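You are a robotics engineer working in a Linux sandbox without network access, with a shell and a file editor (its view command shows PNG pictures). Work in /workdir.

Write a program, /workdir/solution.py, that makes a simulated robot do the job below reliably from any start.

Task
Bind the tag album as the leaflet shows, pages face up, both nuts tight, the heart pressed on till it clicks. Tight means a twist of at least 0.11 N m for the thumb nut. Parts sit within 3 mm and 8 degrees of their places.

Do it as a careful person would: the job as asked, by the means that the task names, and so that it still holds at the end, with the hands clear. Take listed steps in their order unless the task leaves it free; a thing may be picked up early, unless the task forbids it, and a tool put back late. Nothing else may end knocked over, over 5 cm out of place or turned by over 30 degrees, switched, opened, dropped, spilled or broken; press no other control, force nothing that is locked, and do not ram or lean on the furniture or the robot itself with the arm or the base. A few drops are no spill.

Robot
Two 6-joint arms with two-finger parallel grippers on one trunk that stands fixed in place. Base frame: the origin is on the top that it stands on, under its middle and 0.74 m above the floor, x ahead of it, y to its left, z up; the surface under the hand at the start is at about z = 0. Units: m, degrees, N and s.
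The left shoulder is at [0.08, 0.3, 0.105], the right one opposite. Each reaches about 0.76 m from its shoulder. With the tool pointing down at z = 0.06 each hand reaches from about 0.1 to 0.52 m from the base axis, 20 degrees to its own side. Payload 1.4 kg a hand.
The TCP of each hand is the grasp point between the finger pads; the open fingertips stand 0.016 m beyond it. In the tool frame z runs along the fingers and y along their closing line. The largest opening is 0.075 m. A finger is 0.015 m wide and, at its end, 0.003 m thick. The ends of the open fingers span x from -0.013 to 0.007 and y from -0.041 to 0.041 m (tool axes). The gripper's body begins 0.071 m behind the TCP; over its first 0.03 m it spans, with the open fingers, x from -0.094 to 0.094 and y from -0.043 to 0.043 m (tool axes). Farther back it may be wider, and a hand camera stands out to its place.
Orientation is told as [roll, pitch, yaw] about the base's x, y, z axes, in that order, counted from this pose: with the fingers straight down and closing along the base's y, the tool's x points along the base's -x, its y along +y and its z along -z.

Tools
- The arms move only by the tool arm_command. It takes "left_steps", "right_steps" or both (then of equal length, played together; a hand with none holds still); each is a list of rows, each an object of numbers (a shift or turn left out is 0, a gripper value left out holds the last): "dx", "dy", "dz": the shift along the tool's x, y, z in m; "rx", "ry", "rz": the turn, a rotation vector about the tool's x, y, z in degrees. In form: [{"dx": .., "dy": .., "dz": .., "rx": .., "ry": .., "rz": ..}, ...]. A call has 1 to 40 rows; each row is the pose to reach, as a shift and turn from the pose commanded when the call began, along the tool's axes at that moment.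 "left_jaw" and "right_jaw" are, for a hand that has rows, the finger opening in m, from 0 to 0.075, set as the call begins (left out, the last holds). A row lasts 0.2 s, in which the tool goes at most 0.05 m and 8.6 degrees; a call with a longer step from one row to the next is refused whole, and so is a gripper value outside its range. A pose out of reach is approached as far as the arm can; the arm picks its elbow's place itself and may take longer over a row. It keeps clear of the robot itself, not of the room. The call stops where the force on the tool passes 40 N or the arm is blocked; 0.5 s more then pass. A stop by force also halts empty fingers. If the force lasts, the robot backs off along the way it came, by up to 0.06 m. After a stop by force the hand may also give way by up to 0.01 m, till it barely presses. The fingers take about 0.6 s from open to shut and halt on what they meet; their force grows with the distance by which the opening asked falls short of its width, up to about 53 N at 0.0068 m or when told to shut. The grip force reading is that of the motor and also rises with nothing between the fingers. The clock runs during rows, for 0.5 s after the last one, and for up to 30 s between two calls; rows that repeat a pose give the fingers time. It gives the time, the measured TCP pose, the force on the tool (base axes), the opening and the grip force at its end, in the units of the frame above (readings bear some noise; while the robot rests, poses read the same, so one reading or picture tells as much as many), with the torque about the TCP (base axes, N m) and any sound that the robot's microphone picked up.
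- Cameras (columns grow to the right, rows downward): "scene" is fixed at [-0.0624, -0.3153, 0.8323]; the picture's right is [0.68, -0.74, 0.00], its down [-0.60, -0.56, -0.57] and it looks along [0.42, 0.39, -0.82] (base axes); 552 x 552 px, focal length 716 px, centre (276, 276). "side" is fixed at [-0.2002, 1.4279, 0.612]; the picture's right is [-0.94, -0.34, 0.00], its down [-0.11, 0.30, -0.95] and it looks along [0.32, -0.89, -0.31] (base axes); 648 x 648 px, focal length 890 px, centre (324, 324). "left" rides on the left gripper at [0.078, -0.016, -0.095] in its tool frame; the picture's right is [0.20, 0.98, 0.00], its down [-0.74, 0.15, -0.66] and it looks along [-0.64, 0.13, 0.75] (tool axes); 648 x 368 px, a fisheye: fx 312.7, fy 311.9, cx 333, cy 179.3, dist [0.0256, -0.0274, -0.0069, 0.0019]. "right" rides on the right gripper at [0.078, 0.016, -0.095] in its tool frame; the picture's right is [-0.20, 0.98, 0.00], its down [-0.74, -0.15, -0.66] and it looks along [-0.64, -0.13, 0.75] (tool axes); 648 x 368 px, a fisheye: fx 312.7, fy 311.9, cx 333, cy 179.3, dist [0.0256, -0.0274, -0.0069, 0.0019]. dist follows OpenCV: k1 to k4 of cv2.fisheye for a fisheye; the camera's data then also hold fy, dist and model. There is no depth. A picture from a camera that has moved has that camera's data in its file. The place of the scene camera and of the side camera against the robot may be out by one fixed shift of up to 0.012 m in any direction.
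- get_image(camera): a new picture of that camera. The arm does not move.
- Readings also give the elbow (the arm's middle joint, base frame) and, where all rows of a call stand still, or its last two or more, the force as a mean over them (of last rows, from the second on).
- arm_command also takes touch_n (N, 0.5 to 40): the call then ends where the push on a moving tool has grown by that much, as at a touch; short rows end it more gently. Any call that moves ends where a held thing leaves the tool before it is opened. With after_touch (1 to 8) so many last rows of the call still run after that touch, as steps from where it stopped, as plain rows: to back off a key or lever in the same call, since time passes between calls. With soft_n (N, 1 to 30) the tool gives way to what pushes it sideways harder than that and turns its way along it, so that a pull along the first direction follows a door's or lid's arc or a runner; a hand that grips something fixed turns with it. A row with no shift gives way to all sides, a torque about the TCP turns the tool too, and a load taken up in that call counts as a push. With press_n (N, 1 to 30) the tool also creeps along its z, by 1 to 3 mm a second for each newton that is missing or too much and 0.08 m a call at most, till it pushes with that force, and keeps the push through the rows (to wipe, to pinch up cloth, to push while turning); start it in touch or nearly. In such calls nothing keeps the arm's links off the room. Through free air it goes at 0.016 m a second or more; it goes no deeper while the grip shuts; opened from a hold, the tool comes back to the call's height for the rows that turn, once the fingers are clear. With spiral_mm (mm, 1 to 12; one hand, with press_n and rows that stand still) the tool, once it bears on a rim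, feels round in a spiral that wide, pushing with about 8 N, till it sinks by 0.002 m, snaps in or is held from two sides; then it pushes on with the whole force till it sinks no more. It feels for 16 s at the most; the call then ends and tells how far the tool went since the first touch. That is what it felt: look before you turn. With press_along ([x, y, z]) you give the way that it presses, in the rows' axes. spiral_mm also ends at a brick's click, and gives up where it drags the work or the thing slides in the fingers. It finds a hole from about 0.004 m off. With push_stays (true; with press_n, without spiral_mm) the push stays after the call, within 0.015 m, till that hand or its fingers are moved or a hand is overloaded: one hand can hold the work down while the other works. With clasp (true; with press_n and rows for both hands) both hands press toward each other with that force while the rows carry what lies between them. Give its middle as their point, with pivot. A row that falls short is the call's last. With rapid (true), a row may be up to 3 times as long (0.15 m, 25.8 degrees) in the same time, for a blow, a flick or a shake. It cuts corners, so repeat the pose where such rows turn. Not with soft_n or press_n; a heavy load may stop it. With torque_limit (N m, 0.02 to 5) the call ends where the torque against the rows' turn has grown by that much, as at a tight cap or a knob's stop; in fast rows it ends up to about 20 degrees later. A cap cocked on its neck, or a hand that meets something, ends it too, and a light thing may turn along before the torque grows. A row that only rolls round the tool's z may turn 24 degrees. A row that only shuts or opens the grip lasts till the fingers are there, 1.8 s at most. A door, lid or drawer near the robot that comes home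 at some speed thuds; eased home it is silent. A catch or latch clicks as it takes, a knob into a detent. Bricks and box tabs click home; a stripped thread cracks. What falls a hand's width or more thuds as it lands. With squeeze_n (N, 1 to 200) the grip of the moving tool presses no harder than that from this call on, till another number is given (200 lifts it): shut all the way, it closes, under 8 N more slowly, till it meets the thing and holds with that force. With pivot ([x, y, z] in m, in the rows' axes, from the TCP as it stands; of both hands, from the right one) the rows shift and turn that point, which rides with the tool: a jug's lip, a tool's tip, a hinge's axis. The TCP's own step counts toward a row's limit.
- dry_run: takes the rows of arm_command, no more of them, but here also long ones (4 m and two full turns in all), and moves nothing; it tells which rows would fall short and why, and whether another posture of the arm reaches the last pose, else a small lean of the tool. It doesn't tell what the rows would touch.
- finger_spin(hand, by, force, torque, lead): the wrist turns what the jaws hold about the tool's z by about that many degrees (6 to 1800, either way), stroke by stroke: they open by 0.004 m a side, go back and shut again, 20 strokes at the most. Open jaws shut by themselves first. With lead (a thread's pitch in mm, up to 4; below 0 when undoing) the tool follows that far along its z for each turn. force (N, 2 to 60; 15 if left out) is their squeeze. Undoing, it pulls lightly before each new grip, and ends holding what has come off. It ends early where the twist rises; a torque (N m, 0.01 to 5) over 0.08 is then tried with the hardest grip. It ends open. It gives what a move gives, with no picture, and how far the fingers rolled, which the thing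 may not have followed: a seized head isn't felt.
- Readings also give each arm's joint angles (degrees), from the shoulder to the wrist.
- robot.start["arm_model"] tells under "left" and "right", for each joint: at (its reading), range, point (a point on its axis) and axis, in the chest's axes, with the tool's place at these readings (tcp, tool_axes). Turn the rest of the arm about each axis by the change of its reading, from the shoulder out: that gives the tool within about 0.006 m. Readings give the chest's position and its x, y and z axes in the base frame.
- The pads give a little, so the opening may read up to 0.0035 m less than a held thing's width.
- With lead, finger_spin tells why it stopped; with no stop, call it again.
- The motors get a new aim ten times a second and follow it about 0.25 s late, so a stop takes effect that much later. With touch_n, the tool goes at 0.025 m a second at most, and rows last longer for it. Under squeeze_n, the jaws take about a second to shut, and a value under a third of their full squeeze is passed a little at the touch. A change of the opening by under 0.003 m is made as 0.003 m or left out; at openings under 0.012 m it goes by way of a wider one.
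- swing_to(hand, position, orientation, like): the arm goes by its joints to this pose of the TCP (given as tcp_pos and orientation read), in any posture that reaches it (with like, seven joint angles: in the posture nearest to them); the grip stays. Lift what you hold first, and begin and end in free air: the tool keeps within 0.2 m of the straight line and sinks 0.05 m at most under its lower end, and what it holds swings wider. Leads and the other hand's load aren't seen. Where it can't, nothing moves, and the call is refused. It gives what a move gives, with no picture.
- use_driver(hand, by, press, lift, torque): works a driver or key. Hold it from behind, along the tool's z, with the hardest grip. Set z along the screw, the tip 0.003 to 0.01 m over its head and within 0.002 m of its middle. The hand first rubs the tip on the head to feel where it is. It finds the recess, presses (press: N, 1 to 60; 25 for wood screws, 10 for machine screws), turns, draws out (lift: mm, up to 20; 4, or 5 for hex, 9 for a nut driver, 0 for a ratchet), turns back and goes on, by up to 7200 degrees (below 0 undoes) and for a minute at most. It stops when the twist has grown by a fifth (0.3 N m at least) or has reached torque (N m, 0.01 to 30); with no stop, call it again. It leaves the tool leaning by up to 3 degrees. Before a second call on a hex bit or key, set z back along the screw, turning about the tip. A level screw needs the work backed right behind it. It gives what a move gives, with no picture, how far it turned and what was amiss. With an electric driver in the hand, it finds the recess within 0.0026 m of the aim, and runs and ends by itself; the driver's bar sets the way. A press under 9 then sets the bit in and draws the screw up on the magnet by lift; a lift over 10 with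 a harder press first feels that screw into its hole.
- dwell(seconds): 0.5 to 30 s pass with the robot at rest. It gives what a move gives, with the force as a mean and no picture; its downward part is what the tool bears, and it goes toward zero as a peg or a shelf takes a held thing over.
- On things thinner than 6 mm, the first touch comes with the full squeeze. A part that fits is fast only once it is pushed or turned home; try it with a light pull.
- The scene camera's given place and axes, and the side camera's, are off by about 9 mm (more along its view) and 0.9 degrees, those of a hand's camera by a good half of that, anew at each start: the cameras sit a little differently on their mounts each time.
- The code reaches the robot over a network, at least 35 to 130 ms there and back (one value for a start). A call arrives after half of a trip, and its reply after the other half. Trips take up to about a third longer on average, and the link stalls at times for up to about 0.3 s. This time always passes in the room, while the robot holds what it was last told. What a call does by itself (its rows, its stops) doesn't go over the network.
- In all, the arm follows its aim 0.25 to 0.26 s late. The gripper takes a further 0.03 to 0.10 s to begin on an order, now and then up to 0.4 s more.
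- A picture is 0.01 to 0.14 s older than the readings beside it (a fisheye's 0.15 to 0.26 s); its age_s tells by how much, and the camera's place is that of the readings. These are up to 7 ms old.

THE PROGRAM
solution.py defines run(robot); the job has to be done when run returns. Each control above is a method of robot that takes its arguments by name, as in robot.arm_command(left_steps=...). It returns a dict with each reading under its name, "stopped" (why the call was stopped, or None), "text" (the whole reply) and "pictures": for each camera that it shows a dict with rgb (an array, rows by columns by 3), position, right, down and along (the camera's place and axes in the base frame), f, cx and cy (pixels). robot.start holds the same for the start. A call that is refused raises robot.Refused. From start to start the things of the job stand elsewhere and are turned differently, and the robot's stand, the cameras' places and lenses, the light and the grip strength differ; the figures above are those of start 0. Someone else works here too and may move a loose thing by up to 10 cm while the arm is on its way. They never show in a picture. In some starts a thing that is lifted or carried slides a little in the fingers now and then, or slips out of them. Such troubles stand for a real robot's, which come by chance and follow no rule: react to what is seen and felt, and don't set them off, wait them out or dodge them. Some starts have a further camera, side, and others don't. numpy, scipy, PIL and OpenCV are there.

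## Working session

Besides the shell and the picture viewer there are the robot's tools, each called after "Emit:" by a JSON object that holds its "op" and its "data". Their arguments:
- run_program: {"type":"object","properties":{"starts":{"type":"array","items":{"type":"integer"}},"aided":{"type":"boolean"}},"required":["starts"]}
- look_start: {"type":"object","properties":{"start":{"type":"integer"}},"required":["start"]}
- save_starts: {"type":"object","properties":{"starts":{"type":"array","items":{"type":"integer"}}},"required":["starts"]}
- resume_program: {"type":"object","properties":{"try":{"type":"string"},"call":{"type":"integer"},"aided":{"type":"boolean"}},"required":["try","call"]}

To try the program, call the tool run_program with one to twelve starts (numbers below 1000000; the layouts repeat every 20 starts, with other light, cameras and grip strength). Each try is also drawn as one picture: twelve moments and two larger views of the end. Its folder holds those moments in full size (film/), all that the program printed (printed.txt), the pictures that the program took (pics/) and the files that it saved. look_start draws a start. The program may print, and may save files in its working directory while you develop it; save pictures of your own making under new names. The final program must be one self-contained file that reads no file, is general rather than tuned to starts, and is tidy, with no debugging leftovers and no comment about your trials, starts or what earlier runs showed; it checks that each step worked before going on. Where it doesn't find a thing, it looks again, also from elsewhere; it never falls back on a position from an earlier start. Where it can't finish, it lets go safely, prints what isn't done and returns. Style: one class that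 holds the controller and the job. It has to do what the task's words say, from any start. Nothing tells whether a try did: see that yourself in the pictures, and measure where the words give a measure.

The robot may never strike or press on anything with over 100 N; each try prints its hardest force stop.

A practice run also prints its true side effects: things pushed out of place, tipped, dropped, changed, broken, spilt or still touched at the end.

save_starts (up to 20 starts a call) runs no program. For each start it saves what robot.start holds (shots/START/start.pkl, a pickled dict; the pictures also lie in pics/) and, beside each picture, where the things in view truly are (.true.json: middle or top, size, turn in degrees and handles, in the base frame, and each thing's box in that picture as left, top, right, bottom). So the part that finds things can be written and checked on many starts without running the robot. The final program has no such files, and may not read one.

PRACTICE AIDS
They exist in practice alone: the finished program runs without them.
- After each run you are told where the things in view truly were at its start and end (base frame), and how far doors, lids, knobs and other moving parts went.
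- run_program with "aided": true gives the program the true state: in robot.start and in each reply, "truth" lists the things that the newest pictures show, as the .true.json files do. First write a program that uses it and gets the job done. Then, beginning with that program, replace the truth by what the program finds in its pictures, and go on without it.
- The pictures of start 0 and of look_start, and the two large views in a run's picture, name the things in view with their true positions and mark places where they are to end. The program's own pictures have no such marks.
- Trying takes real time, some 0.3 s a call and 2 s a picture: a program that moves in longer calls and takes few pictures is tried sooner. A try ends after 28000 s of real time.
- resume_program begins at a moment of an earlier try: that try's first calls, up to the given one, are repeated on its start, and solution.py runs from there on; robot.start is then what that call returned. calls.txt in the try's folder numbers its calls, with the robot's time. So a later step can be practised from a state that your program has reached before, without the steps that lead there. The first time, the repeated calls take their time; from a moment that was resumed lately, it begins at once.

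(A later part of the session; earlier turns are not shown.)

```bash
cd /workdir; ls; ls src runs; wc -l src/*.py; cat mk.sh; cat runs/012_start0/printed.txt | tail -80
```

```text
__pycache__
ba.py
ba2.py
ba3.py
cal.pkl
dbg.py
devlib.py
ex1.py
ex2.py
ex3.py
fing.pkl
fing2.pkl
g.json
kin.py
lib.py
mk.sh
mont.py
pics
runs
shots
show.py
solution.py
src
start0
t1.py
t2.py
t3.py
t4.py
t5.py
t6.py
t7.py
t8.py
t9.py
tk.py
u1.py
u2.py
u3.py
v
vis0.py
runs:
002_start0
003_start0
003_start4
003_start8
004_start8
005_start8
006_start0
006_start8
007_start4
008_start4
009_start0
009_start4
010_start0
011_start0
011_start3
012_start0

src:
a_geometry.py
b_kit.py
c_vision.py
d_arm.py
e_job.py
f_run.py
   71 src/a_geometry.py
  117 src/b_kit.py
  311 src/c_vision.py
   68 src/d_arm.py
  438 src/e_job.py
    4 src/f_run.py
 1009 total
#!/bin/bash
# mk.sh [extra]: builds solution.py
cd /workdir
if [ -z "$1" ]; then cat src/[a-z]_*.py > solution.py; else cat src/[a-z]_*.py dbg.py "$@" > solution.py; fi
python -m py_compile solution.py && wc -l solution.py
  look 96 left True tcp [-33.5  -20.91  64.36] err [ 0.76 -0.07  0.19] [-0.03  0.1   0.12]
    refit blue page share 0.92 vis 177 [-35.43   0.75  39.66] [-0.17  0.32 -0.01] vs [-0.41 -0.25  0.91]
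  look 98 left True tcp [-35.5  -20.28  55.06] err [-0.05  0.56 -0.11] [ 0.04 -0.   -0.02]
    refit blue page share 0.89 vis 177 [-35.04  -0.28  40.98] [-0.14 -0.22 -0.07] vs [-0.06 -0.28  1.23]
  look 100 left True tcp [-35.24 -21.31  56.35] err [ 0.09 -0.03  0.09] [-0.02  0.01  0.03]
    refit blue page share 0.91 vis 178 [-34.64  -0.82  38.71] [-0.15 -0.04  0.05] vs [-0.64  0.17  0.96]
  look 102 left True tcp [-34.8  -21.88  54.05] err [-0.09 -0.31  0.03] [ 0.02 -0.05  0.  ]
    refit blue page share 0.92 vis 178 [-35.61  -0.36  39.94] [-0.2   0.08  0.03] vs [ 0.39 -0.36  1.19]
  look 104 left True tcp [-35.78 -21.42  55.3 ] err [0.14 0.09 0.04] [-0.02  0.03 -0.06]
    refit blue page share 0.95 vis 152 [-35.6   -0.73  30.6 ] [-0.19 -0.2   0.08] vs [-0.61 -0.73  0.85]
  look 106 left True tcp [-35.79 -21.72  46.02] err [-0.89 -0.58 -0.2 ] [ 0.04 -0.06 -0.06]
  look 110 left True tcp [-35.92 -21.96  66.84] err [-0.08 -0.04  0.24] [-0.03  0.11 -0.08]
    refit blue page share 0.91 vis 157 [-35.14  -0.2   14.13] [-0.06 -0.29  0.23] vs [-0.16 -0.22  0.38]
    refit posts share 0.70 vis 8 [-34.98  -0.38   0.  ] [-0.23 -0.    0.  ] 
TAKE 113 spine strip right grip [-0.    2.91 18.47] [-90. -12.   0.]
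  look 115 right True tcp [ -67.88 -207.27   51.82] err [ 0.16 -0.78  1.  ] [ 0.23  0.35 -0.12]
    refit spine strip share 0.97 vis 55 [ -65.59 -206.9     8.85] [89.79  0.72  0.57] vs [-0.57  0.12  0.85]
    refit spine strip share 0.96 vis 54 [ -64.95 -207.05    8.  ] [89.9  0.   0. ] vs [ 0.05 -0.05 -0.  ]
  look 117 right True tcp [ -67.81 -207.53   26.09] err [ 0.19 -0.03 -0.23] [-0.03  0.    0.07]
    refit spine strip share 0.88 vis 53 [ -65.72 -206.85    8.84] [89.74  0.5   0.51] vs [-0.7   0.17  0.84]
    refit spine strip share 0.84 vis 52 [ -64.94 -207.07    8.  ] [89.87  0.    0.  ] vs [ 0.06 -0.07  0.  ]
    refit spine strip share 0.68 vis 39 [ -65.5  -206.57   31.56] [89.5   0.71  0.33] vs [-0.49  0.45  1.56]
  look 120 right True tcp [ -67.45 -206.79   49.2 ] err [0.05 0.04 0.28] [-0.06 -0.03 -0.06]
  held: opening 15.1 grip [-0.46  2.06 17.62] [-90.06 -12.4    0.76]
    refit spine strip share 0.71 vis 41 [-14.71  -2.24  49.01] [179.92  -0.54   0.26] vs [ 0.3  -0.23  3.01]
  look 122 right True tcp [-14.2   -4.17  66.57] err [ 1.14 -1.9  -0.12] [-0.12  0.14  0.08]
    refit spine strip share 0.76 vis 41 [-16.74  -1.25  38.28] [179.68  -0.59  -0.43] vs [ 0.28 -1.26  1.28]
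  look 124 right True tcp [-16.36  -3.29  55.8 ] err [ 0.02 -0.4  -0.28] [0.18 0.15 0.16]
    refit spine strip share 0.74 vis 41 [-15.88  -0.07  41.53] [179.89   0.05  -0.05] vs [ 0.11 -1.07  1.53]
  look 126 right True tcp [-15.67  -1.94  59.02] err [-0.1  -0.13 -0.04] [ 0.01  0.04 -0.01]
    refit spine strip share 0.75 vis 40 [-15.73  -0.48  40.91] [179.79   0.33   0.18] vs [ 0.26 -1.47  1.91]
  look 128 right True tcp [-15.64  -2.41  58.52] err [ 0.23 -0.03  0.3 ] [-0.05 -0.   -0.04]
    refit spine strip share 0.78 vis 41 [-16.81  -1.01  38.02] [179.8   -0.11   0.12] vs [ 0.2  -1.    2.02]
  look 130 right True tcp [-16.48  -2.88  55.48] err [-0.07 -0.02 -0.27] [-0.   -0.04  0.02]
    refit spine strip share 0.73 vis 41 [-16.11   0.57  40.76] [179.75  -0.45  -0.16] vs [-0.09 -1.43  1.76]
  look 132 right True tcp [-15.75  -1.35  58.14] err [-0.26  0.35 -0.23] [0.06 0.05 0.07]
    refit spine strip share 0.74 vis 41 [-15.34  -1.35  40.4 ] [179.72  -0.14   0.01] vs [-0.34 -1.35  1.4 ]
  look 134 right True tcp [-15.17  -3.22  57.81] err [ 0.4  -0.21  0.37] [-0.07 -0.03 -0.05]
    refit spine strip share 0.75 vis 41 [-16.97  -0.1   38.73] [179.75   0.09   0.27] vs [ 0.03 -1.09  1.73]
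  look 136 right True tcp [-16.81  -1.94  56.19] err [-0.64  0.33 -0.07] [-0.02  0.03  0.03]
    refit spine strip share 0.75 vis 41 [-15.35  -0.57  40.65] [179.64   0.    -0.18] vs [ 0.65 -1.57  1.65]
  look 138 right True tcp [-15.27  -2.51  58.09] err [ 0.08  0.09 -0.05] [0.09 0.01 0.07]
    refit spine strip share 0.64 vis 22 [-16.06  -1.07  30.22] [179.72  -0.03   0.06] vs [-0.06 -1.07  2.22]
  look 140 right True tcp [-15.93  -2.93  47.56] err [ 0.05 -0.43 -0.19] [ 0.03 -0.14 -0.1 ]
  look 144 right True tcp [-16.55  -2.24  73.92] err [-0.4   0.15  0.04] [-0.04 -0.04 -0.05]
    refit spine strip share 0.97 vis 25 [-16.05  -0.37  18.42] [179.93   0.56   0.5 ] vs [-0.07 -1.35  2.42]
    refit posts share 0.96 vis 11 [-34.84  -0.02   0.  ] [-0.13 -0.    0.  ] 
TAKE 147 pink page left grip [  0. -20.  15.] [-90.   0.   0.]
  look 149 left True tcp [100.72 180.74  46.67] err [0.56 0.8  0.06] [-0.09 -0.03  0.19]
    refit pink page share 0.91 vis 195 [100.01 200.03   8.06] [ 0.01 -0.06 -0.03] vs [0.   0.03 0.31]
    refit pink page share 0.91 vis 195 [100.01 200.     8.  ] [ 0.01 -0.   -0.  ] vs [ 0.01 -0.    0.25]
  look 151 left True tcp [100.3  179.81  23.49] err [ 0.12 -0.52 -0.21] [ 0.04  0.02 -0.16]
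    refit pink page share 0.91 vis 198 [100.01 200.02   8.03] [ 0.01  0.02 -0.05] vs [0.01 0.02 0.28]
    refit pink page share 0.92 vis 198 [100.01 200.     8.  ] [ 0.02 -0.   -0.  ] vs [ 0.01 -0.    0.25]
    refit pink page share 0.89 vis 181 [ 99.99 199.77  29.3 ] [-0.08  0.01  0.1 ] vs [-0.01 -0.24  0.55]
  look 154 left True tcp [ 99.95 179.45  44.21] err [-0.06  0.24  0.73] [0.17 0.11 0.01]
  held: opening 55.6 grip [ -0.02 -20.29  14.94] [-90.17   0.04  -0.22]
    refit pink page share 0.85 vis 181 [-34.3    0.72  48.23] [ 0.01 -0.15  0.01] vs [-0.31 -0.28  0.48]
  look 156 left True tcp [-34.33 -19.54  63.21] err [ 0.1   0.05 -0.03] [-0.07 -0.04  0.02]
    refit pink page share 0.88 vis 182 [-34.45  -0.23  39.76] [0.06 0.16 0.2 ] vs [-0.45 -0.24  1.01]
  look 158 left True tcp [-34.42 -20.57  54.65] err [ 0.13 -0.08 -0.03] [-0.08  0.04  0.04]
    refit pink page share 0.89 vis 153 [-35.21   0.6   30.21] [-0.15 -0.25  0.08] vs [-0.22 -0.41  0.46]
  look 160 left True tcp [-35.31 -19.62  45.18] err [-0.17  0.16  0.01] [ 0.05 -0.06  0.03]
  look 164 left False tcp [-35.14 -20.21  70.18] err [0. 0. 0.] [-0. -0. -0.]
Traceback (most recent call last):
  File "solution.py", line 1063, in run
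    try: main(b)
         ~~~~^^^
  File "solution.py", line 1069, in main
    b.stack(b.strips[k],3+7*k); b.stack(b.sheets[k],7+7*k)
                                ~~~~~~~^^^^^^^^^^^^^^^^^^^
  File "solution.py", line 1002, in stack
    view = self.look(arm)
  File "solution.py", line 1036, in look
    v=super().look(arm); ok=True; return v
  File "solution.py", line 804, in look
    raise Setback(f'the {arm.name} camera cannot make out the kit')
<run_path>.Setback: the left camera cannot make out the kit

cpu 34.726879353 t 452.9
```

```bash
cd /workdir; cat src/a_geometry.py src/b_kit.py
```

```text
"""Binds the tag album.

Lengths are in mm. Poses are 4 x 4 matrices in the kit board's frame, whose
origin is the middle of its top, unless a name says otherwise. Every picture of
a hand camera is matched with a drawn model of the kit. That tells where the
hand truly is, where the parts lie and how a held part sits in the fingers.
"""
from itertools import product
from types import SimpleNamespace as Record

import cv2
import numpy as np
from numpy.linalg import inv, norm
from scipy.spatial.transform import Rotation

# ------------------------------------------------------------------ geometry

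DOWN = np.diag([-1., 1., -1., 1.])  # the tool with its fingers straight down


def twist(step):
    """The pose that has this shift and rotation vector."""
    pose = np.eye(4)
    pose[:3, :3] = cv2.Rodrigues(np.array(step[3:], float))[0]
    pose[:3, 3] = step[:3]
    return pose


def untwist(pose):
    return np.r_[pose[:3, 3], Rotation.from_matrix(pose[:3, :3]).as_rotvec()]


def frame(x=0., y=0., z=0., yaw=0., pitch=0., roll=0.):
    pose = np.eye(4)
    pose[:3, :3] = Rotation.from_euler('ZYX', [yaw, pitch, roll], degrees=True).as_matrix()
    pose[:3, 3] = x, y, z
    return pose


def apply(pose, points):
    return np.asarray(points) @ pose[:3, :3].T + pose[:3, 3]


def nudge(pose, step):
    """The pose shifted and turned about its own origin, along the outer axes."""
    moved = twist(step) @ pose
    moved[:3, 3] = pose[:3, 3] + step[:3]
    return moved


def gap(pose, goal):
    """The step that nudges the pose to the goal."""
    return np.r_[goal[:3, 3] - pose[:3, 3], untwist(goal @ inv(pose))[3:]]


def raised(pose, height):
    return frame(z=height) @ pose


def heading(pose):
    return np.degrees(np.arctan2(pose[1, 0], pose[0, 0]))


def tilt(pose):
    return np.degrees(np.arccos(np.clip(abs(pose[2, 2]), 0, 1)))


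def sigma(shift, rise, lean, turn):
    """Uncertainty of a pose: sideways and up in mm, in tilt and in heading in degrees."""
    return np.r_[shift, shift, rise, np.radians([lean, lean, turn])]


# ------------------------------------------------------------------- the kit

GREY, DESK, WOOD, KRAFT = (175, 177, 173), (190, 165, 120), (180, 140, 100), (165, 128, 88)
CREAM, WHITE, DARK, BRASS = (228, 228, 218), (222, 225, 228), (45, 42, 42), (150, 112, 28)
ROSE, NAVY, LEAF, RED = (165, 65, 95), (58, 72, 122), (70, 128, 92), (165, 50, 65)
PAGES = dict(  # colour, place on the board, tags
    green=((80, 148, 102), 5, (('heart', ROSE), ('disc', NAVY), ('card', LEAF))),
    blue=((75, 118, 185), -95, (('heart', LEAF), ('disc', ROSE), ('card', NAVY))),
    pink=((232, 165, 188), 100, (('card', NAVY), ('heart', LEAF), ('disc', ROSE))))
NEST = frame(-35)
SEAT = 8.  # height of the rails and pedestals on which the flat parts wait
SHEET, STRIP, COVER_LABEL = 3., 4., 5.8  # thicknesses
POSTS = np.array([[19., 40., 0.], [19., -40., 0.]])
POST_TOP = 37.2
SLOT = (-8.5, -30.9)
NUT_HEIGHT = 12.
HEART_HEIGHT, PEG = 9., 5.
HEART_REST = frame(z=5.2, pitch=26)  # a loose heart leans on its peg and its lobes


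def line(start, end, count):
    return np.linspace(start, end, count, endpoint=False)


def arc(x, y, radius, start, end, count):
    angle = np.radians(line(start, end, count))
    return np.c_[x + radius * np.cos(angle), y + radius * np.sin(angle)]


def lift(outline, z):
    return np.c_[outline, np.full(len(outline), z)]


def put(outline, x, y, yaw=0):
    return apply(frame(x, y, 0, yaw), lift(outline, 0))[:, :2]


def disc(radius, count=16):
    return arc(0, 0, radius, 0, 360, count)


def box(length, width, corner=0, step=3.2):
    sides = []
    for k, (a, b) in enumerate([(length / 2, width / 2), (width / 2, length / 2)] * 2):
        side = line((a, corner - b), (a, b - corner), max(2, round(2 * (b - corner) / step)))
        if corner:
            side = np.vstack([side, arc(a - corner, b - corner, corner, 0, 90, 3)])
        sides.append(put(side, 0, 0, 90 * k))
    return np.vstack(sides)


def heart(x, y, radius, tip):
    """Two round lobes at (x, +-y), and their tangents to a tip on the -x side."""
    start = -np.degrees(np.arcsin(y / radius))
    end = 360 + np.degrees(np.arctan2(-y, -tip - x) - np.arccos(radius / np.hypot(x + tip, y)))
    half = np.vstack([arc(x, y, radius, start, end, 11), np.linspace(arc(x, y, radius, end, end, 1)[0], (-tip, 0), 8)])
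    return np.vstack([half, half[-2:0:-1] * [1, -1]])


def prism(outline, low, high, colour, marks=(), weight=.7, shade=.62):
    """An upright prism with flat marks on its top. The weight says how far its edges are trusted."""
    return Record(outline=outline, low=low, high=high, colour=np.array(colour, float),
                  marks=marks, weight=weight, shade=shade)


def holes(x):
    return [(put(disc(3.4), x, y), DARK) for y in POSTS[:, 1]]


def sheet_shape(colour, label_height, marks, pierced=True):
    return [prism(box(56, 112, 3), 0, SHEET, colour, holes(POSTS[0, 0]) if pierced else (), .5),
            prism(put(box(33, 100), -8.5, 0), SHEET, SHEET + label_height, CREAM, marks)]


def tag_marks(tags):
    outlines = dict(disc=disc(13.55, 28), card=box(24.1, 28.15, 5.8), heart=heart(5, 7.27, 7.53, 12.6))
    return [(put(outlines[kind], -8.45, y, yaw), colour)
            for (kind, colour), y, yaw in zip(tags, (32, 0, -32), (-6, 1, 8))]


def board_shape():
    return [prism(box(300, 560, step=8), -11, 0, GREY, weight=.5)]


def fittings_shape():
    rails = [prism(put(box(7.8, 170), x, -184), 0, SEAT, WOOD, weight=.5) for x in (-33, -97)]
    return rails + [prism(put(box(20.5, 24), 90, 0), 0, 8.4, WOOD, [(put(box(6.2, 9.6), 90, 0), DARK)], .5)]


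def nest_shape():
    ends = [put(box(73.1, 7.8), 0, y) for y in (60.55, -60.55)]
    sides = [put(box(7.8, 22.5), x, y) for x, y in product((32.65, -32.65), (45.4, -45.4))]
    return [prism(wall, 0, 5.8, WOOD, weight=.5) for wall in ends + sides]


def posts_shape():
    """In short lengths, so that the parts on them are drawn in between."""
    levels = np.linspace(SHEET, POST_TOP - 1.8, 12)
    lengths = [(2.92, low, high) for low, high in zip(levels, levels[1:])] + [(2.35, POST_TOP - .5, POST_TOP - .2)]
    return [prism(put(disc(radius, 20), x, y), low, high, BRASS, shade=.9)
            for (x, y, _), (radius, low, high) in product(POSTS, lengths)]


def strip_shape():
    return [prism(box(16, 112, 3), 0, STRIP, WHITE, holes(0))]


def nut_shape():
    return [prism(disc(9.7, 28), 2, NUT_HEIGHT - .6, BRASS, weight=1, shade=.9),
            prism(disc(8, 28), NUT_HEIGHT - .6, NUT_HEIGHT, BRASS, [(disc(3.07), DARK)], 0, 1)]


def heart_shape():
    return [prism(box(4, 7), -PEG, 0, DARK, weight=0),
            prism(heart(4.9, 6.94, 7.23, 12), 0, HEART_HEIGHT, RED, weight=1)]
```

```bash
cd /workdir; cat src/c_vision.py src/d_arm.py
```

```text
# -------------------------------------------------------------------- vision

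HIDDEN = 1  # face number of what the robot covers in a picture
CAMERA_SIGMA = sigma(12, 12, 3, 3)

# Three ridges of a finger at eight depths: x, and y outward from the pad.
FINGER_DEPTHS = np.array([16, 14, 6, -4, -12, -30, -48, -58.])
FINGER_RIDGES = np.array([
    [[5.5, 5.8, 5.5, 5.3, 5.7, 5.5, 5.2, 4.3], [2.1, 2.8, 4.5, 6.3, 7.6, 15.4, 23.2, 25.7]],
    [[4.6, 3.8, 3.9, 4.1, 4.9, 6.7, 8, 9], [0, 0, 0, .2, .9, 2, 3.6, 4]],
    [[-1.4, -6.9, -14.1, -23.3, -31, -45.4, -52.4, -56], [0, 0, 0, .4, 1, 1.7, 1, 0]]])


def fingers(opening):
    """Points in the tool's frame, indexed by finger, ridge and depth."""
    return np.array([[np.c_[x, side * (opening / 2 + y), FINGER_DEPTHS] for x, y in FINGER_RIDGES]
                     for side in (-1, 1)])


def make_view(picture):
    """A picture with its colours balanced, its lens, and its camera's pose as read (base frame)."""
    image = picture['rgb'].astype(np.float32)
    soft = cv2.GaussianBlur(image, (0, 0), 2)
    light = soft.mean(2)
    colourful = np.ptp(soft, axis=2) / (light + 1)
    bright = light >= np.median(light)
    neutral = bright & (colourful <= np.median(colourful[bright]))
    image *= (GREY / np.maximum(np.median(soft[neutral], 0), 1)).astype(np.float32)

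    soft = cv2.GaussianBlur(image, (0, 0), 1.2)
    dark = ((soft.max(2) < 85) & (np.ptp(soft, axis=2) < 28)).astype(np.uint8)
    dark = cv2.morphologyEx(dark, cv2.MORPH_CLOSE, np.ones((5, 5)))
    dark = cv2.morphologyEx(dark, cv2.MORPH_OPEN, np.ones((3, 3)))
    _, labels, stats, _ = cv2.connectedComponentsWithStats(dark)
    robot = (stats[labels, cv2.CC_STAT_AREA] > 1500) & (labels > 0)

    pose = np.eye(4)
    pose[:3, :3] = Rotation.from_matrix(np.c_[picture['right'], picture['down'], picture['along']]).as_matrix()
    pose[:3, 3] = np.array(picture['position']) * 1000
    return Record(image=cv2.GaussianBlur(image, (0, 0), .7), size=light.shape, robot=robot, pose=pose,
                  hidden=cv2.dilate(robot.astype(np.uint8), np.ones((7, 7))) > 0,
                  focal=np.array([picture['f'], picture.get('fy', picture['f'])]),
                  centre=np.array([picture['cx'], picture['cy']]), fisheye=picture.get('dist'))


def overhead(x, y, length, width, step):
    """A view from far above on a patch of the board, with step mm to a pixel."""
    size = (int(width / step) | 1, int(length / step) | 1)
    return Record(size=size, hidden=np.zeros(size, bool), focal=np.full(2, 1e6 / step), fisheye=None,
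                  centre=np.array(size[::-1]) // 2, pose=frame(x, y, 1e6, roll=180))


def bulge(view, angle):
    square = np.minimum(angle, 1.3) ** 2
    return 1 + square * np.polyval(view.fisheye[::-1], square)


def project(view, points):
    """Pixels of points given in the camera's frame."""
    if view.fisheye is None:
        scale = 1 / np.maximum(points[:, 2], 10)
    else:
        radius = np.hypot(points[:, 0], points[:, 1]) + 1e-9
        angle = np.arctan2(radius, points[:, 2])
        scale = angle * bulge(view, angle) / radius
    return view.centre + view.focal * points[:, :2] * scale[:, None]


def ground(view, pixels, height):
    """Where the rays of these pixels meet a level plane."""
    flat = (pixels - view.centre) / view.focal
    depth = np.ones(len(flat))
    if view.fisheye is not None:
        angle = radius = norm(flat, axis=1) + 1e-9
        for _ in range(8):
            angle = radius / bulge(view, angle)
        depth = radius / np.tan(angle)
    rays = np.c_[flat, depth] @ view.pose[:3, :3].T
    return view.pose[:3, 3] + rays * ((height - view.pose[2, 3]) / rays[:, 2:])


def fill(canvas, pixels, value):
    corners = np.round(np.clip(pixels, -4000, 4000) * 16).astype(np.int32)
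    cv2.fillPoly(canvas, [corners], int(value), cv2.LINE_8, 4)


def draw(view, things, traced=(), shift=np.eye(4)):
    """Draws the things, lowest first, as a map of numbered faces.

    The traced things are drawn shifted, and their edges are listed as rows:
    the place before the shift, the direction, the face and a weight.
    """
    faces = np.zeros(view.size, np.int32)
    colours, owners, heights, edges = [DESK, DARK], [None, None], [-11, 0], [np.zeros((0, 8))]
    blocks = [(thing, block) for thing in things for block in thing.shape]
    for thing, block in sorted(blocks, key=lambda b: b[0].pose[2, 3] + b[1].high):
        trace = any(thing is other for other in traced)
        seen = inv(view.pose) @ (shift @ thing.pose if trace else thing.pose)

        def paint(pixels, colour):
            fill(faces, pixels, len(colours))
            colours.append(colour)
            owners.append(thing)
            heights.append(apply(thing.pose, lift(block.outline, block.high))[:, 2].max())
            return len(colours) - 1

        def note(start, end, face, weight):
            if trace:
                edges.append(np.c_[apply(thing.pose, (start + end) / 2), (end - start) @ thing.pose[:3, :3].T,
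                                   np.full(len(start), face), np.ones(len(start)) * weight])

        top, foot = lift(block.outline, block.high), lift(block.outline, block.low)
        top_pixels, foot_pixels = project(view, apply(seen, top)), project(view, apply(seen, foot))
        after = np.roll(np.arange(len(top)), -1)
        facing = np.cross(inv(seen)[:3, 3] - top, top[after] - top)[:, 2] > 0
        for first in np.flatnonzero(facing & ~np.roll(facing, 1)):
            run = (first + np.arange(np.argmin(np.roll(facing, -first)) + 1)) % len(top)
            side = paint(np.vstack([top_pixels[run], foot_pixels[run[::-1]]]), block.colour * block.shade)
            note(foot[run[:-1]], foot[run[1:]], side, .3 * block.weight)
            note(foot[run[[0]]], top[run[[0]]], side, block.weight)
            note(foot[run[[-1]]], top[run[[-1]]], side, block.weight)
        note(top, top[after], paint(top_pixels, block.colour), block.weight * np.where(facing, .6, 1))
        for outline, colour in block.marks:
            mark = lift(outline, block.high)
            note(mark, np.roll(mark, -1, 0), paint(project(view, apply(seen, mark)), colour), 1)
    faces[view.hidden] = HIDDEN
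    return Record(faces=faces, colours=np.array(colours, float), owners=owners,
                  heights=np.array(heights), edges=np.vstack(edges))


def pick(table, pixels, outside):
    column, row = np.round(pixels).astype(int).T
    inside = (column >= 2) & (column < table.shape[1] - 2) & (row >= 2) & (row < table.shape[0] - 2)
    return np.where(inside, table[row * inside, column * inside], outside)


def normals(view, points, directions):
    """Unit normals, in the picture, of short edges in the camera's frame, and the edges' lengths."""
    span = project(view, points + directions / 2) - project(view, points - directions / 2)
    length = norm(span, axis=1) + 1e-9
    return span[:, ::-1] * [1, -1] / length[:, None], length


def seek_edges(image, pixels, normal, change, reach):
    """Seeks each expected change of colour along its normal. Gives the pixels and their certainty."""
    steps = np.arange(-reach - 1, reach + 1.01, .5)
    profile = 0
    for aside in (-1.2, 0, 1.2):
        start = pixels + aside * normal[:, ::-1] * [-1, 1]
        where = (start[:, None] + steps[:, None] * normal[:, None]).astype(np.float32)
        profile += cv2.remap(image, where, None, cv2.INTER_CUBIC, borderMode=cv2.BORDER_REPLICATE) / 3
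    size = norm(change, axis=1)
    slope = np.einsum('nsc,nc->ns', profile[:, 2:] - profile[:, :-2], change / size[:, None])
    middle, steps = slope[:, 1:-1], steps[2:-2]
    peaks = (middle >= slope[:, 2:]) & (middle > slope[:, :-2])
    score = peaks * np.minimum(middle, .3 * size[:, None]) * np.exp(-.75 * (steps / reach) ** 2)
    best = score.argmax(1)
    before, peak, after = (slope[np.arange(len(best)), best + k] for k in range(3))
    offset = steps[best] + np.clip(.25 * (before - after) / np.minimum(before - 2 * peak + after, -1e-6), -1, 1)
    certainty = (score.max(1) > 0) * np.clip((peak - 4) / 20, 0, 1) * np.clip(peak / (.15 * size), 0, 1)
    return pixels + offset[:, None] * normal, certainty


def solve(view, seen, points, pixels, normal, weight, spread, scale, step, rounds=4):
    """The step of the points' frame, seen from the camera, that brings them onto their edges."""
    for _ in range(rounds):
        moved = apply(twist(step), points)
        before = apply(seen, moved)
        shown = project(view, before)
        miss = ((shown - pixels) * normal).sum(1)
        pull = np.stack([((project(view, before + .01 * axis) - shown) * normal).sum(1) * 100
                         for axis in seen[:3, :3].T], 1)
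        slope = np.c_[pull, np.cross(moved - step[:3], pull)]
        trust = weight ** 2 / (1 + (miss / scale) ** 2) / scale ** 2
        change = -np.linalg.solve(slope.T @ (slope * trust[:, None]) + np.diag(spread ** -2),
                                  slope.T @ (trust * miss) + step / spread ** 2)
        step = untwist(nudge(twist(step), change))
    return step, miss


def fit(view, things, traced, pivot, spread, reaches):
    """Shifts the traced things, as one, onto their edges in the picture.

    Gives the shift, the share of their visible edges that agree, and how much edge is visible.
    """
    step, share, visible = np.zeros(6), 0., 0.
    for reach in reaches:
        shift = pivot @ twist(step) @ inv(pivot)
        drawing = draw(view, things, traced, shift)
        points, directions, face, weight = np.split(drawing.edges, [3, 6, 7], 1)
        seen = inv(view.pose) @ shift
        pixels = project(view, apply(seen, points))
        normal, length = normals(view, apply(seen, points), directions @ seen[:3, :3].T)
        far_a, a, b, far_b = (pick(drawing.faces, pixels + k * normal, HIDDEN) for k in (-2.8, -1.6, 1.6, 2.8))
        change = drawing.colours[b] - drawing.colours[a]
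        weight = weight[:, 0] * np.sqrt(np.minimum(length / 4, 1)) * np.where((a == far_a) & (b == far_b), 1, .4)
        use = ((a == face[:, 0]) != (b == face[:, 0])) & (norm(change, axis=1) > 25) & (weight > 0)
        use &= (np.c_[far_a, a, b, far_b] != HIDDEN).all(1)
        if use.sum() < 6:
            return np.eye(4), 0., 0.
        found, certainty = seek_edges(view.image, pixels[use], normal[use], change[use], reach)
        step, miss = solve(view, inv(view.pose) @ pivot, apply(inv(pivot), points[use]), found, normal[use],
                           weight[use] * certainty, spread, reach / 4, step)
        visible = weight[use].sum()
        share = (weight[use] * certainty * (abs(miss) < 1)).sum() / visible
    return pivot @ twist(step) @ inv(pivot), share, visible


def contrasts(image, blur):
    """Brightness and two colour differences, for matching patches."""
    red, green, blue = cv2.split(cv2.GaussianBlur(image.astype(np.float32), (0, 0), blur))
    return np.dstack([(red + green + blue) / 3, red - green, red - blue])


def fit_patches(view, things, reach=40, half=15):
    """A rough shift of all things onto the picture, from matching patches of their drawing."""
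    drawing = draw(view, things)
    expected = contrasts(drawing.colours[drawing.faces], 1.3)
    image = np.pad(contrasts(view.image, 1), ((reach, reach), (reach, reach), (0, 0)), mode='edge')
    free = cv2.erode((~view.hidden).astype(np.uint8), np.ones((2 * half + 5,) * 2), borderValue=0)
    corners = free * sum(cv2.cornerMinEigenVal(layer, 2 * half - 7) for layer in cv2.split(expected))
    pairs = []
    while len(pairs) < 50 and corners.max() > 5:
        _, _, _, (x, y) = cv2.minMaxLoc(corners)
        cv2.circle(corners, (x, y), 18, 0, -1)
        scores = cv2.matchTemplate(image[y - half:y + half + 2 * reach + 1, x - half:x + half + 2 * reach + 1],
                                   expected[y - half:y + half + 1, x - half:x + half + 1], cv2.TM_CCOEFF_NORMED)
        _, score, _, (u, v) = cv2.minMaxLoc(scores)
        if score > .55:
            pairs.append((x, y, x + u - reach, y + v - reach))
    if len(pairs) < 4:
        return np.eye(4)
    drawn, found = np.split(np.array(pairs, float), 2, 1)
    points = apply(inv(view.pose), ground(view, drawn, SEAT + 2))

    def match(chosen, weight, scale, step):
        twice = np.repeat(chosen, 2)
        return solve(view, np.eye(4), points[twice], found[twice], np.tile(np.eye(2), (len(chosen), 1)),
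                     np.full(len(twice), weight), CAMERA_SIGMA, scale, step)[0]

    def support(step):
        return (1 / (16 + norm(project(view, apply(twist(step), points)) - found, axis=1) ** 2)).sum()

    random = np.random.default_rng(0)
    guesses = [match(random.choice(len(points), 3, replace=False), 30., 60, np.zeros(6)) for _ in range(30)]
    return view.pose @ twist(match(np.arange(len(points)), 1., 2.5, max(guesses, key=support))) @ inv(view.pose)


def spot(view, shape, rest, headings, others, area, count=5):
    """The likeliest poses of a shape that lies, like rest, anywhere in an overhead area."""
    height = rest[2, 3] + shape[-1].high - 2
    grid = np.indices(area.size)[::-1].reshape(2, -1).T
    pixels = project(view, apply(inv(view.pose), ground(area, grid, height)))
    covered = cv2.dilate((draw(view, others).faces > 0).astype(np.uint8), np.ones((3, 3)))
    free = pick(covered, pixels, 1).reshape(area.size) == 0
    if not free.any():
        return []
    image = cv2.remap(view.image, pixels.astype(np.float32).reshape(*area.size, 2), None, cv2.INTER_LINEAR)
    image[~free] = np.median(image[free], 0)
    image = contrasts(image, 1)
    image += np.random.default_rng(0).normal(0, 6, image.shape).astype(np.float32)  # blank places match nothing
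    best, turned = np.full(area.size, -1, np.float32), np.zeros(area.size)
    for yaw in headings:
        pose = frame(yaw=yaw) @ rest
        extent = 2 * np.max([abs(apply(pose, lift(b.outline, b.high))).max(0) for b in shape], 0) + 14
        drawing = draw(overhead(0, 0, *extent[:2], 1e6 / area.focal[0]), [Record(shape=shape, pose=pose)])
        drawing.colours[0] = GREY
        pattern = contrasts(drawing.colours[drawing.faces], 1)
        margin = [(side // 2, side // 2) for side in pattern.shape]
        score = cv2.matchTemplate(np.pad(image, margin[:2] + [(0, 0)], mode='edge'), pattern, cv2.TM_CCOEFF_NORMED)
        turned[score > best] = yaw
        best = np.maximum(best, score)
    poses = []
    while len(poses) < count and best.max() > .3:
        _, _, _, (u, v) = cv2.minMaxLoc(best)
        cv2.circle(best, (u, v), 6, -1, -1)
        poses.append(frame(*ground(area, np.array([[u, v]]), 0)[0, :2], 0, turned[v, u]) @ rest)
    return poses


def fit_fingers(view, mount, opening):
    """The camera's true pose on the tool, from the fingers' outline, and the share that agrees."""
    ridges = apply(inv(mount), fingers(opening))
    shares = np.linspace(.1, .9, 5)[:, None, None, None, None]
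    along = np.diff(ridges, axis=2)
    tips = np.roll(ridges[:, :, :1], 1, 1) - ridges[:, :, :1]
    points = np.vstack([(ridges[:, :, :-1] + shares * along).reshape(-1, 3),
                        (ridges[:, :, :1] + shares[1::2] * tips).reshape(-1, 3)])
    directions = np.vstack([along.reshape(-1, 3)] * 5 + [tips.reshape(-1, 3)] * 2) / 5
    outline = cv2.GaussianBlur(np.where(view.robot, 40, 170).astype(np.float32), (0, 0), 1.5)
    step, share = np.zeros(6), 0.
    for reach in (28, 20, 12, 6, 4, 2.5, 2):
        seen = twist(step)
        shadow = np.zeros(view.size, np.uint8)
        for finger, k in product(apply(seen, ridges), range(len(FINGER_DEPTHS) - 1)):
            hull = cv2.convexHull(project(view, finger[:, k:k + 2].reshape(-1, 3)).astype(np.float32))
            fill(shadow, hull[:, 0], 1)
        pixels = project(view, apply(seen, points))
        normal, length = normals(view, apply(seen, points), directions @ seen[:3, :3].T)
        a, b = (pick(shadow, pixels + k * normal, 0) for k in (-1.3, 1.3))
        normal[b > a] *= -1
        use = (a != b) & (pixels[:, 1] < .8 * view.size[0])
        image = np.dstack([outline] * 3) if reach > 6 else view.image
        found, certainty = seek_edges(image, pixels[use], normal[use], np.full((use.sum(), 3), 130.), reach)
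        step, miss = solve(view, np.eye(4), points[use], found, normal[use],
                           certainty * np.sqrt(np.minimum(length[use] / 16, .25)),
                           sigma(3, 7, .35, .35), reach / 4, step)
        share = np.mean(certainty * (abs(miss) < 1))
    return mount @ inv(twist(step)), share


# ---------------------------------------------------------------- kinematics

JOINTS = [0, 1, 3, 4, 5, 6]  # the third of the seven readings is no joint

# How far the truth may lie from the readings: by offsets of the joints, of the
# tool and of the shoulder, and by the sag of four joints for each N m.
ERROR_SIGMA = np.r_[np.radians([2] * 6), sigma(4, 4, 1.2, 1.2), sigma(12, 8, 1.2, 2), [.01] * 4]


def make_chain(model, chest):
    axes = np.array(model['axis'])[JOINTS] @ chest[:3, :3].T
    tool = np.eye(4)
    tool[:3, :3] = Rotation.from_matrix(np.transpose(model['tool_axes'])).as_matrix()
    tool[:3, 3] = np.array(model['tcp']) * 1000
    return Record(axes=axes / norm(axes, axis=1)[:, None], tool=chest @ tool,
                  points=apply(chest, np.array(model['point'])[JOINTS] * 1000),
                  at=np.radians(model['at'])[JOINTS], limits=np.radians(model['range'])[JOINTS])


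def forward(chain, joints):
    """The tool's pose in the base frame, how each joint moves it, and where the joints are."""
    pose, axes, points = np.eye(4), [], []
    for axis, point, angle in zip(chain.axes, chain.points, joints - chain.at):
        axes.append(pose[:3, :3] @ axis)
        points.append(apply(pose, point))
        turn = twist(np.r_[0, 0, 0, axis * angle])
        turn[:3, 3] = point - turn[:3, :3] @ point
        pose = pose @ turn
    pose = pose @ chain.tool
    return pose, np.c_[np.cross(axes, pose[:3, 3] - points), axes].T, np.array(points)


def inverse(chain, pose):
    """The elbow-up joint angles for a pose in the base frame, or None. Limits are not checked."""
    joints = chain.at.copy()
    outward = pose[:3, 3] - chain.points[0]
    joints[0] = np.arctan2(outward[1], outward[0]) * chain.axes[0, 2]
    joints[5] += heading(pose @ inv(forward(chain, joints)[0])) * np.pi / 180 * np.sign(chain.axes[5, 2])
    for _ in range(25):
        reached, jacobian, _ = forward(chain, joints)
        miss = gap(reached, pose)
        if norm(miss[:3]) < .05 and norm(miss[3:]) < 1e-3:
            return (joints + np.pi) % (2 * np.pi) - np.pi
        change = np.linalg.lstsq(jacobian, miss, rcond=None)[0]
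        joints += change / max(1, abs(change).max() / .4)
    return None


def leeway(chain, joints):
    """Degrees to the nearest limit of a joint. A nearly straight elbow counts as a limit."""
    if joints is None:
        return -180
    room = np.degrees(np.minimum(joints - chain.limits[:, 0], chain.limits[:, 1] - joints))
    return min(room.min(), np.degrees(joints[2]) - 15)


def error_terms(chain, joints):
    """How each source of error listed in ERROR_SIGMA nudges the true tool from where it is read."""
    pose, jacobian, points = forward(chain, joints)
    masses = [((points[1] + points[2]) / 2, 1.2, 1), ((points[2] + points[3]) / 2, 1., 2),
              (points[4], .4, 3), (apply(pose, [0, 0, -120]), .9, 5)]
    loads = [sum(np.cross(place - points[k], [0, 0, -.00981 * mass]) @ jacobian[3:, k]
                 for place, mass, link in masses if link >= k) for k in range(1, 5)]
    shoulder = np.eye(6)
    shoulder[:3, 3:] = np.cross(np.eye(3), pose[:3, 3] - points[0]).T
    return np.c_[jacobian, np.kron(np.eye(2), pose[:3, :3]), shoulder, jacobian[:, 1:5] * loads]
```

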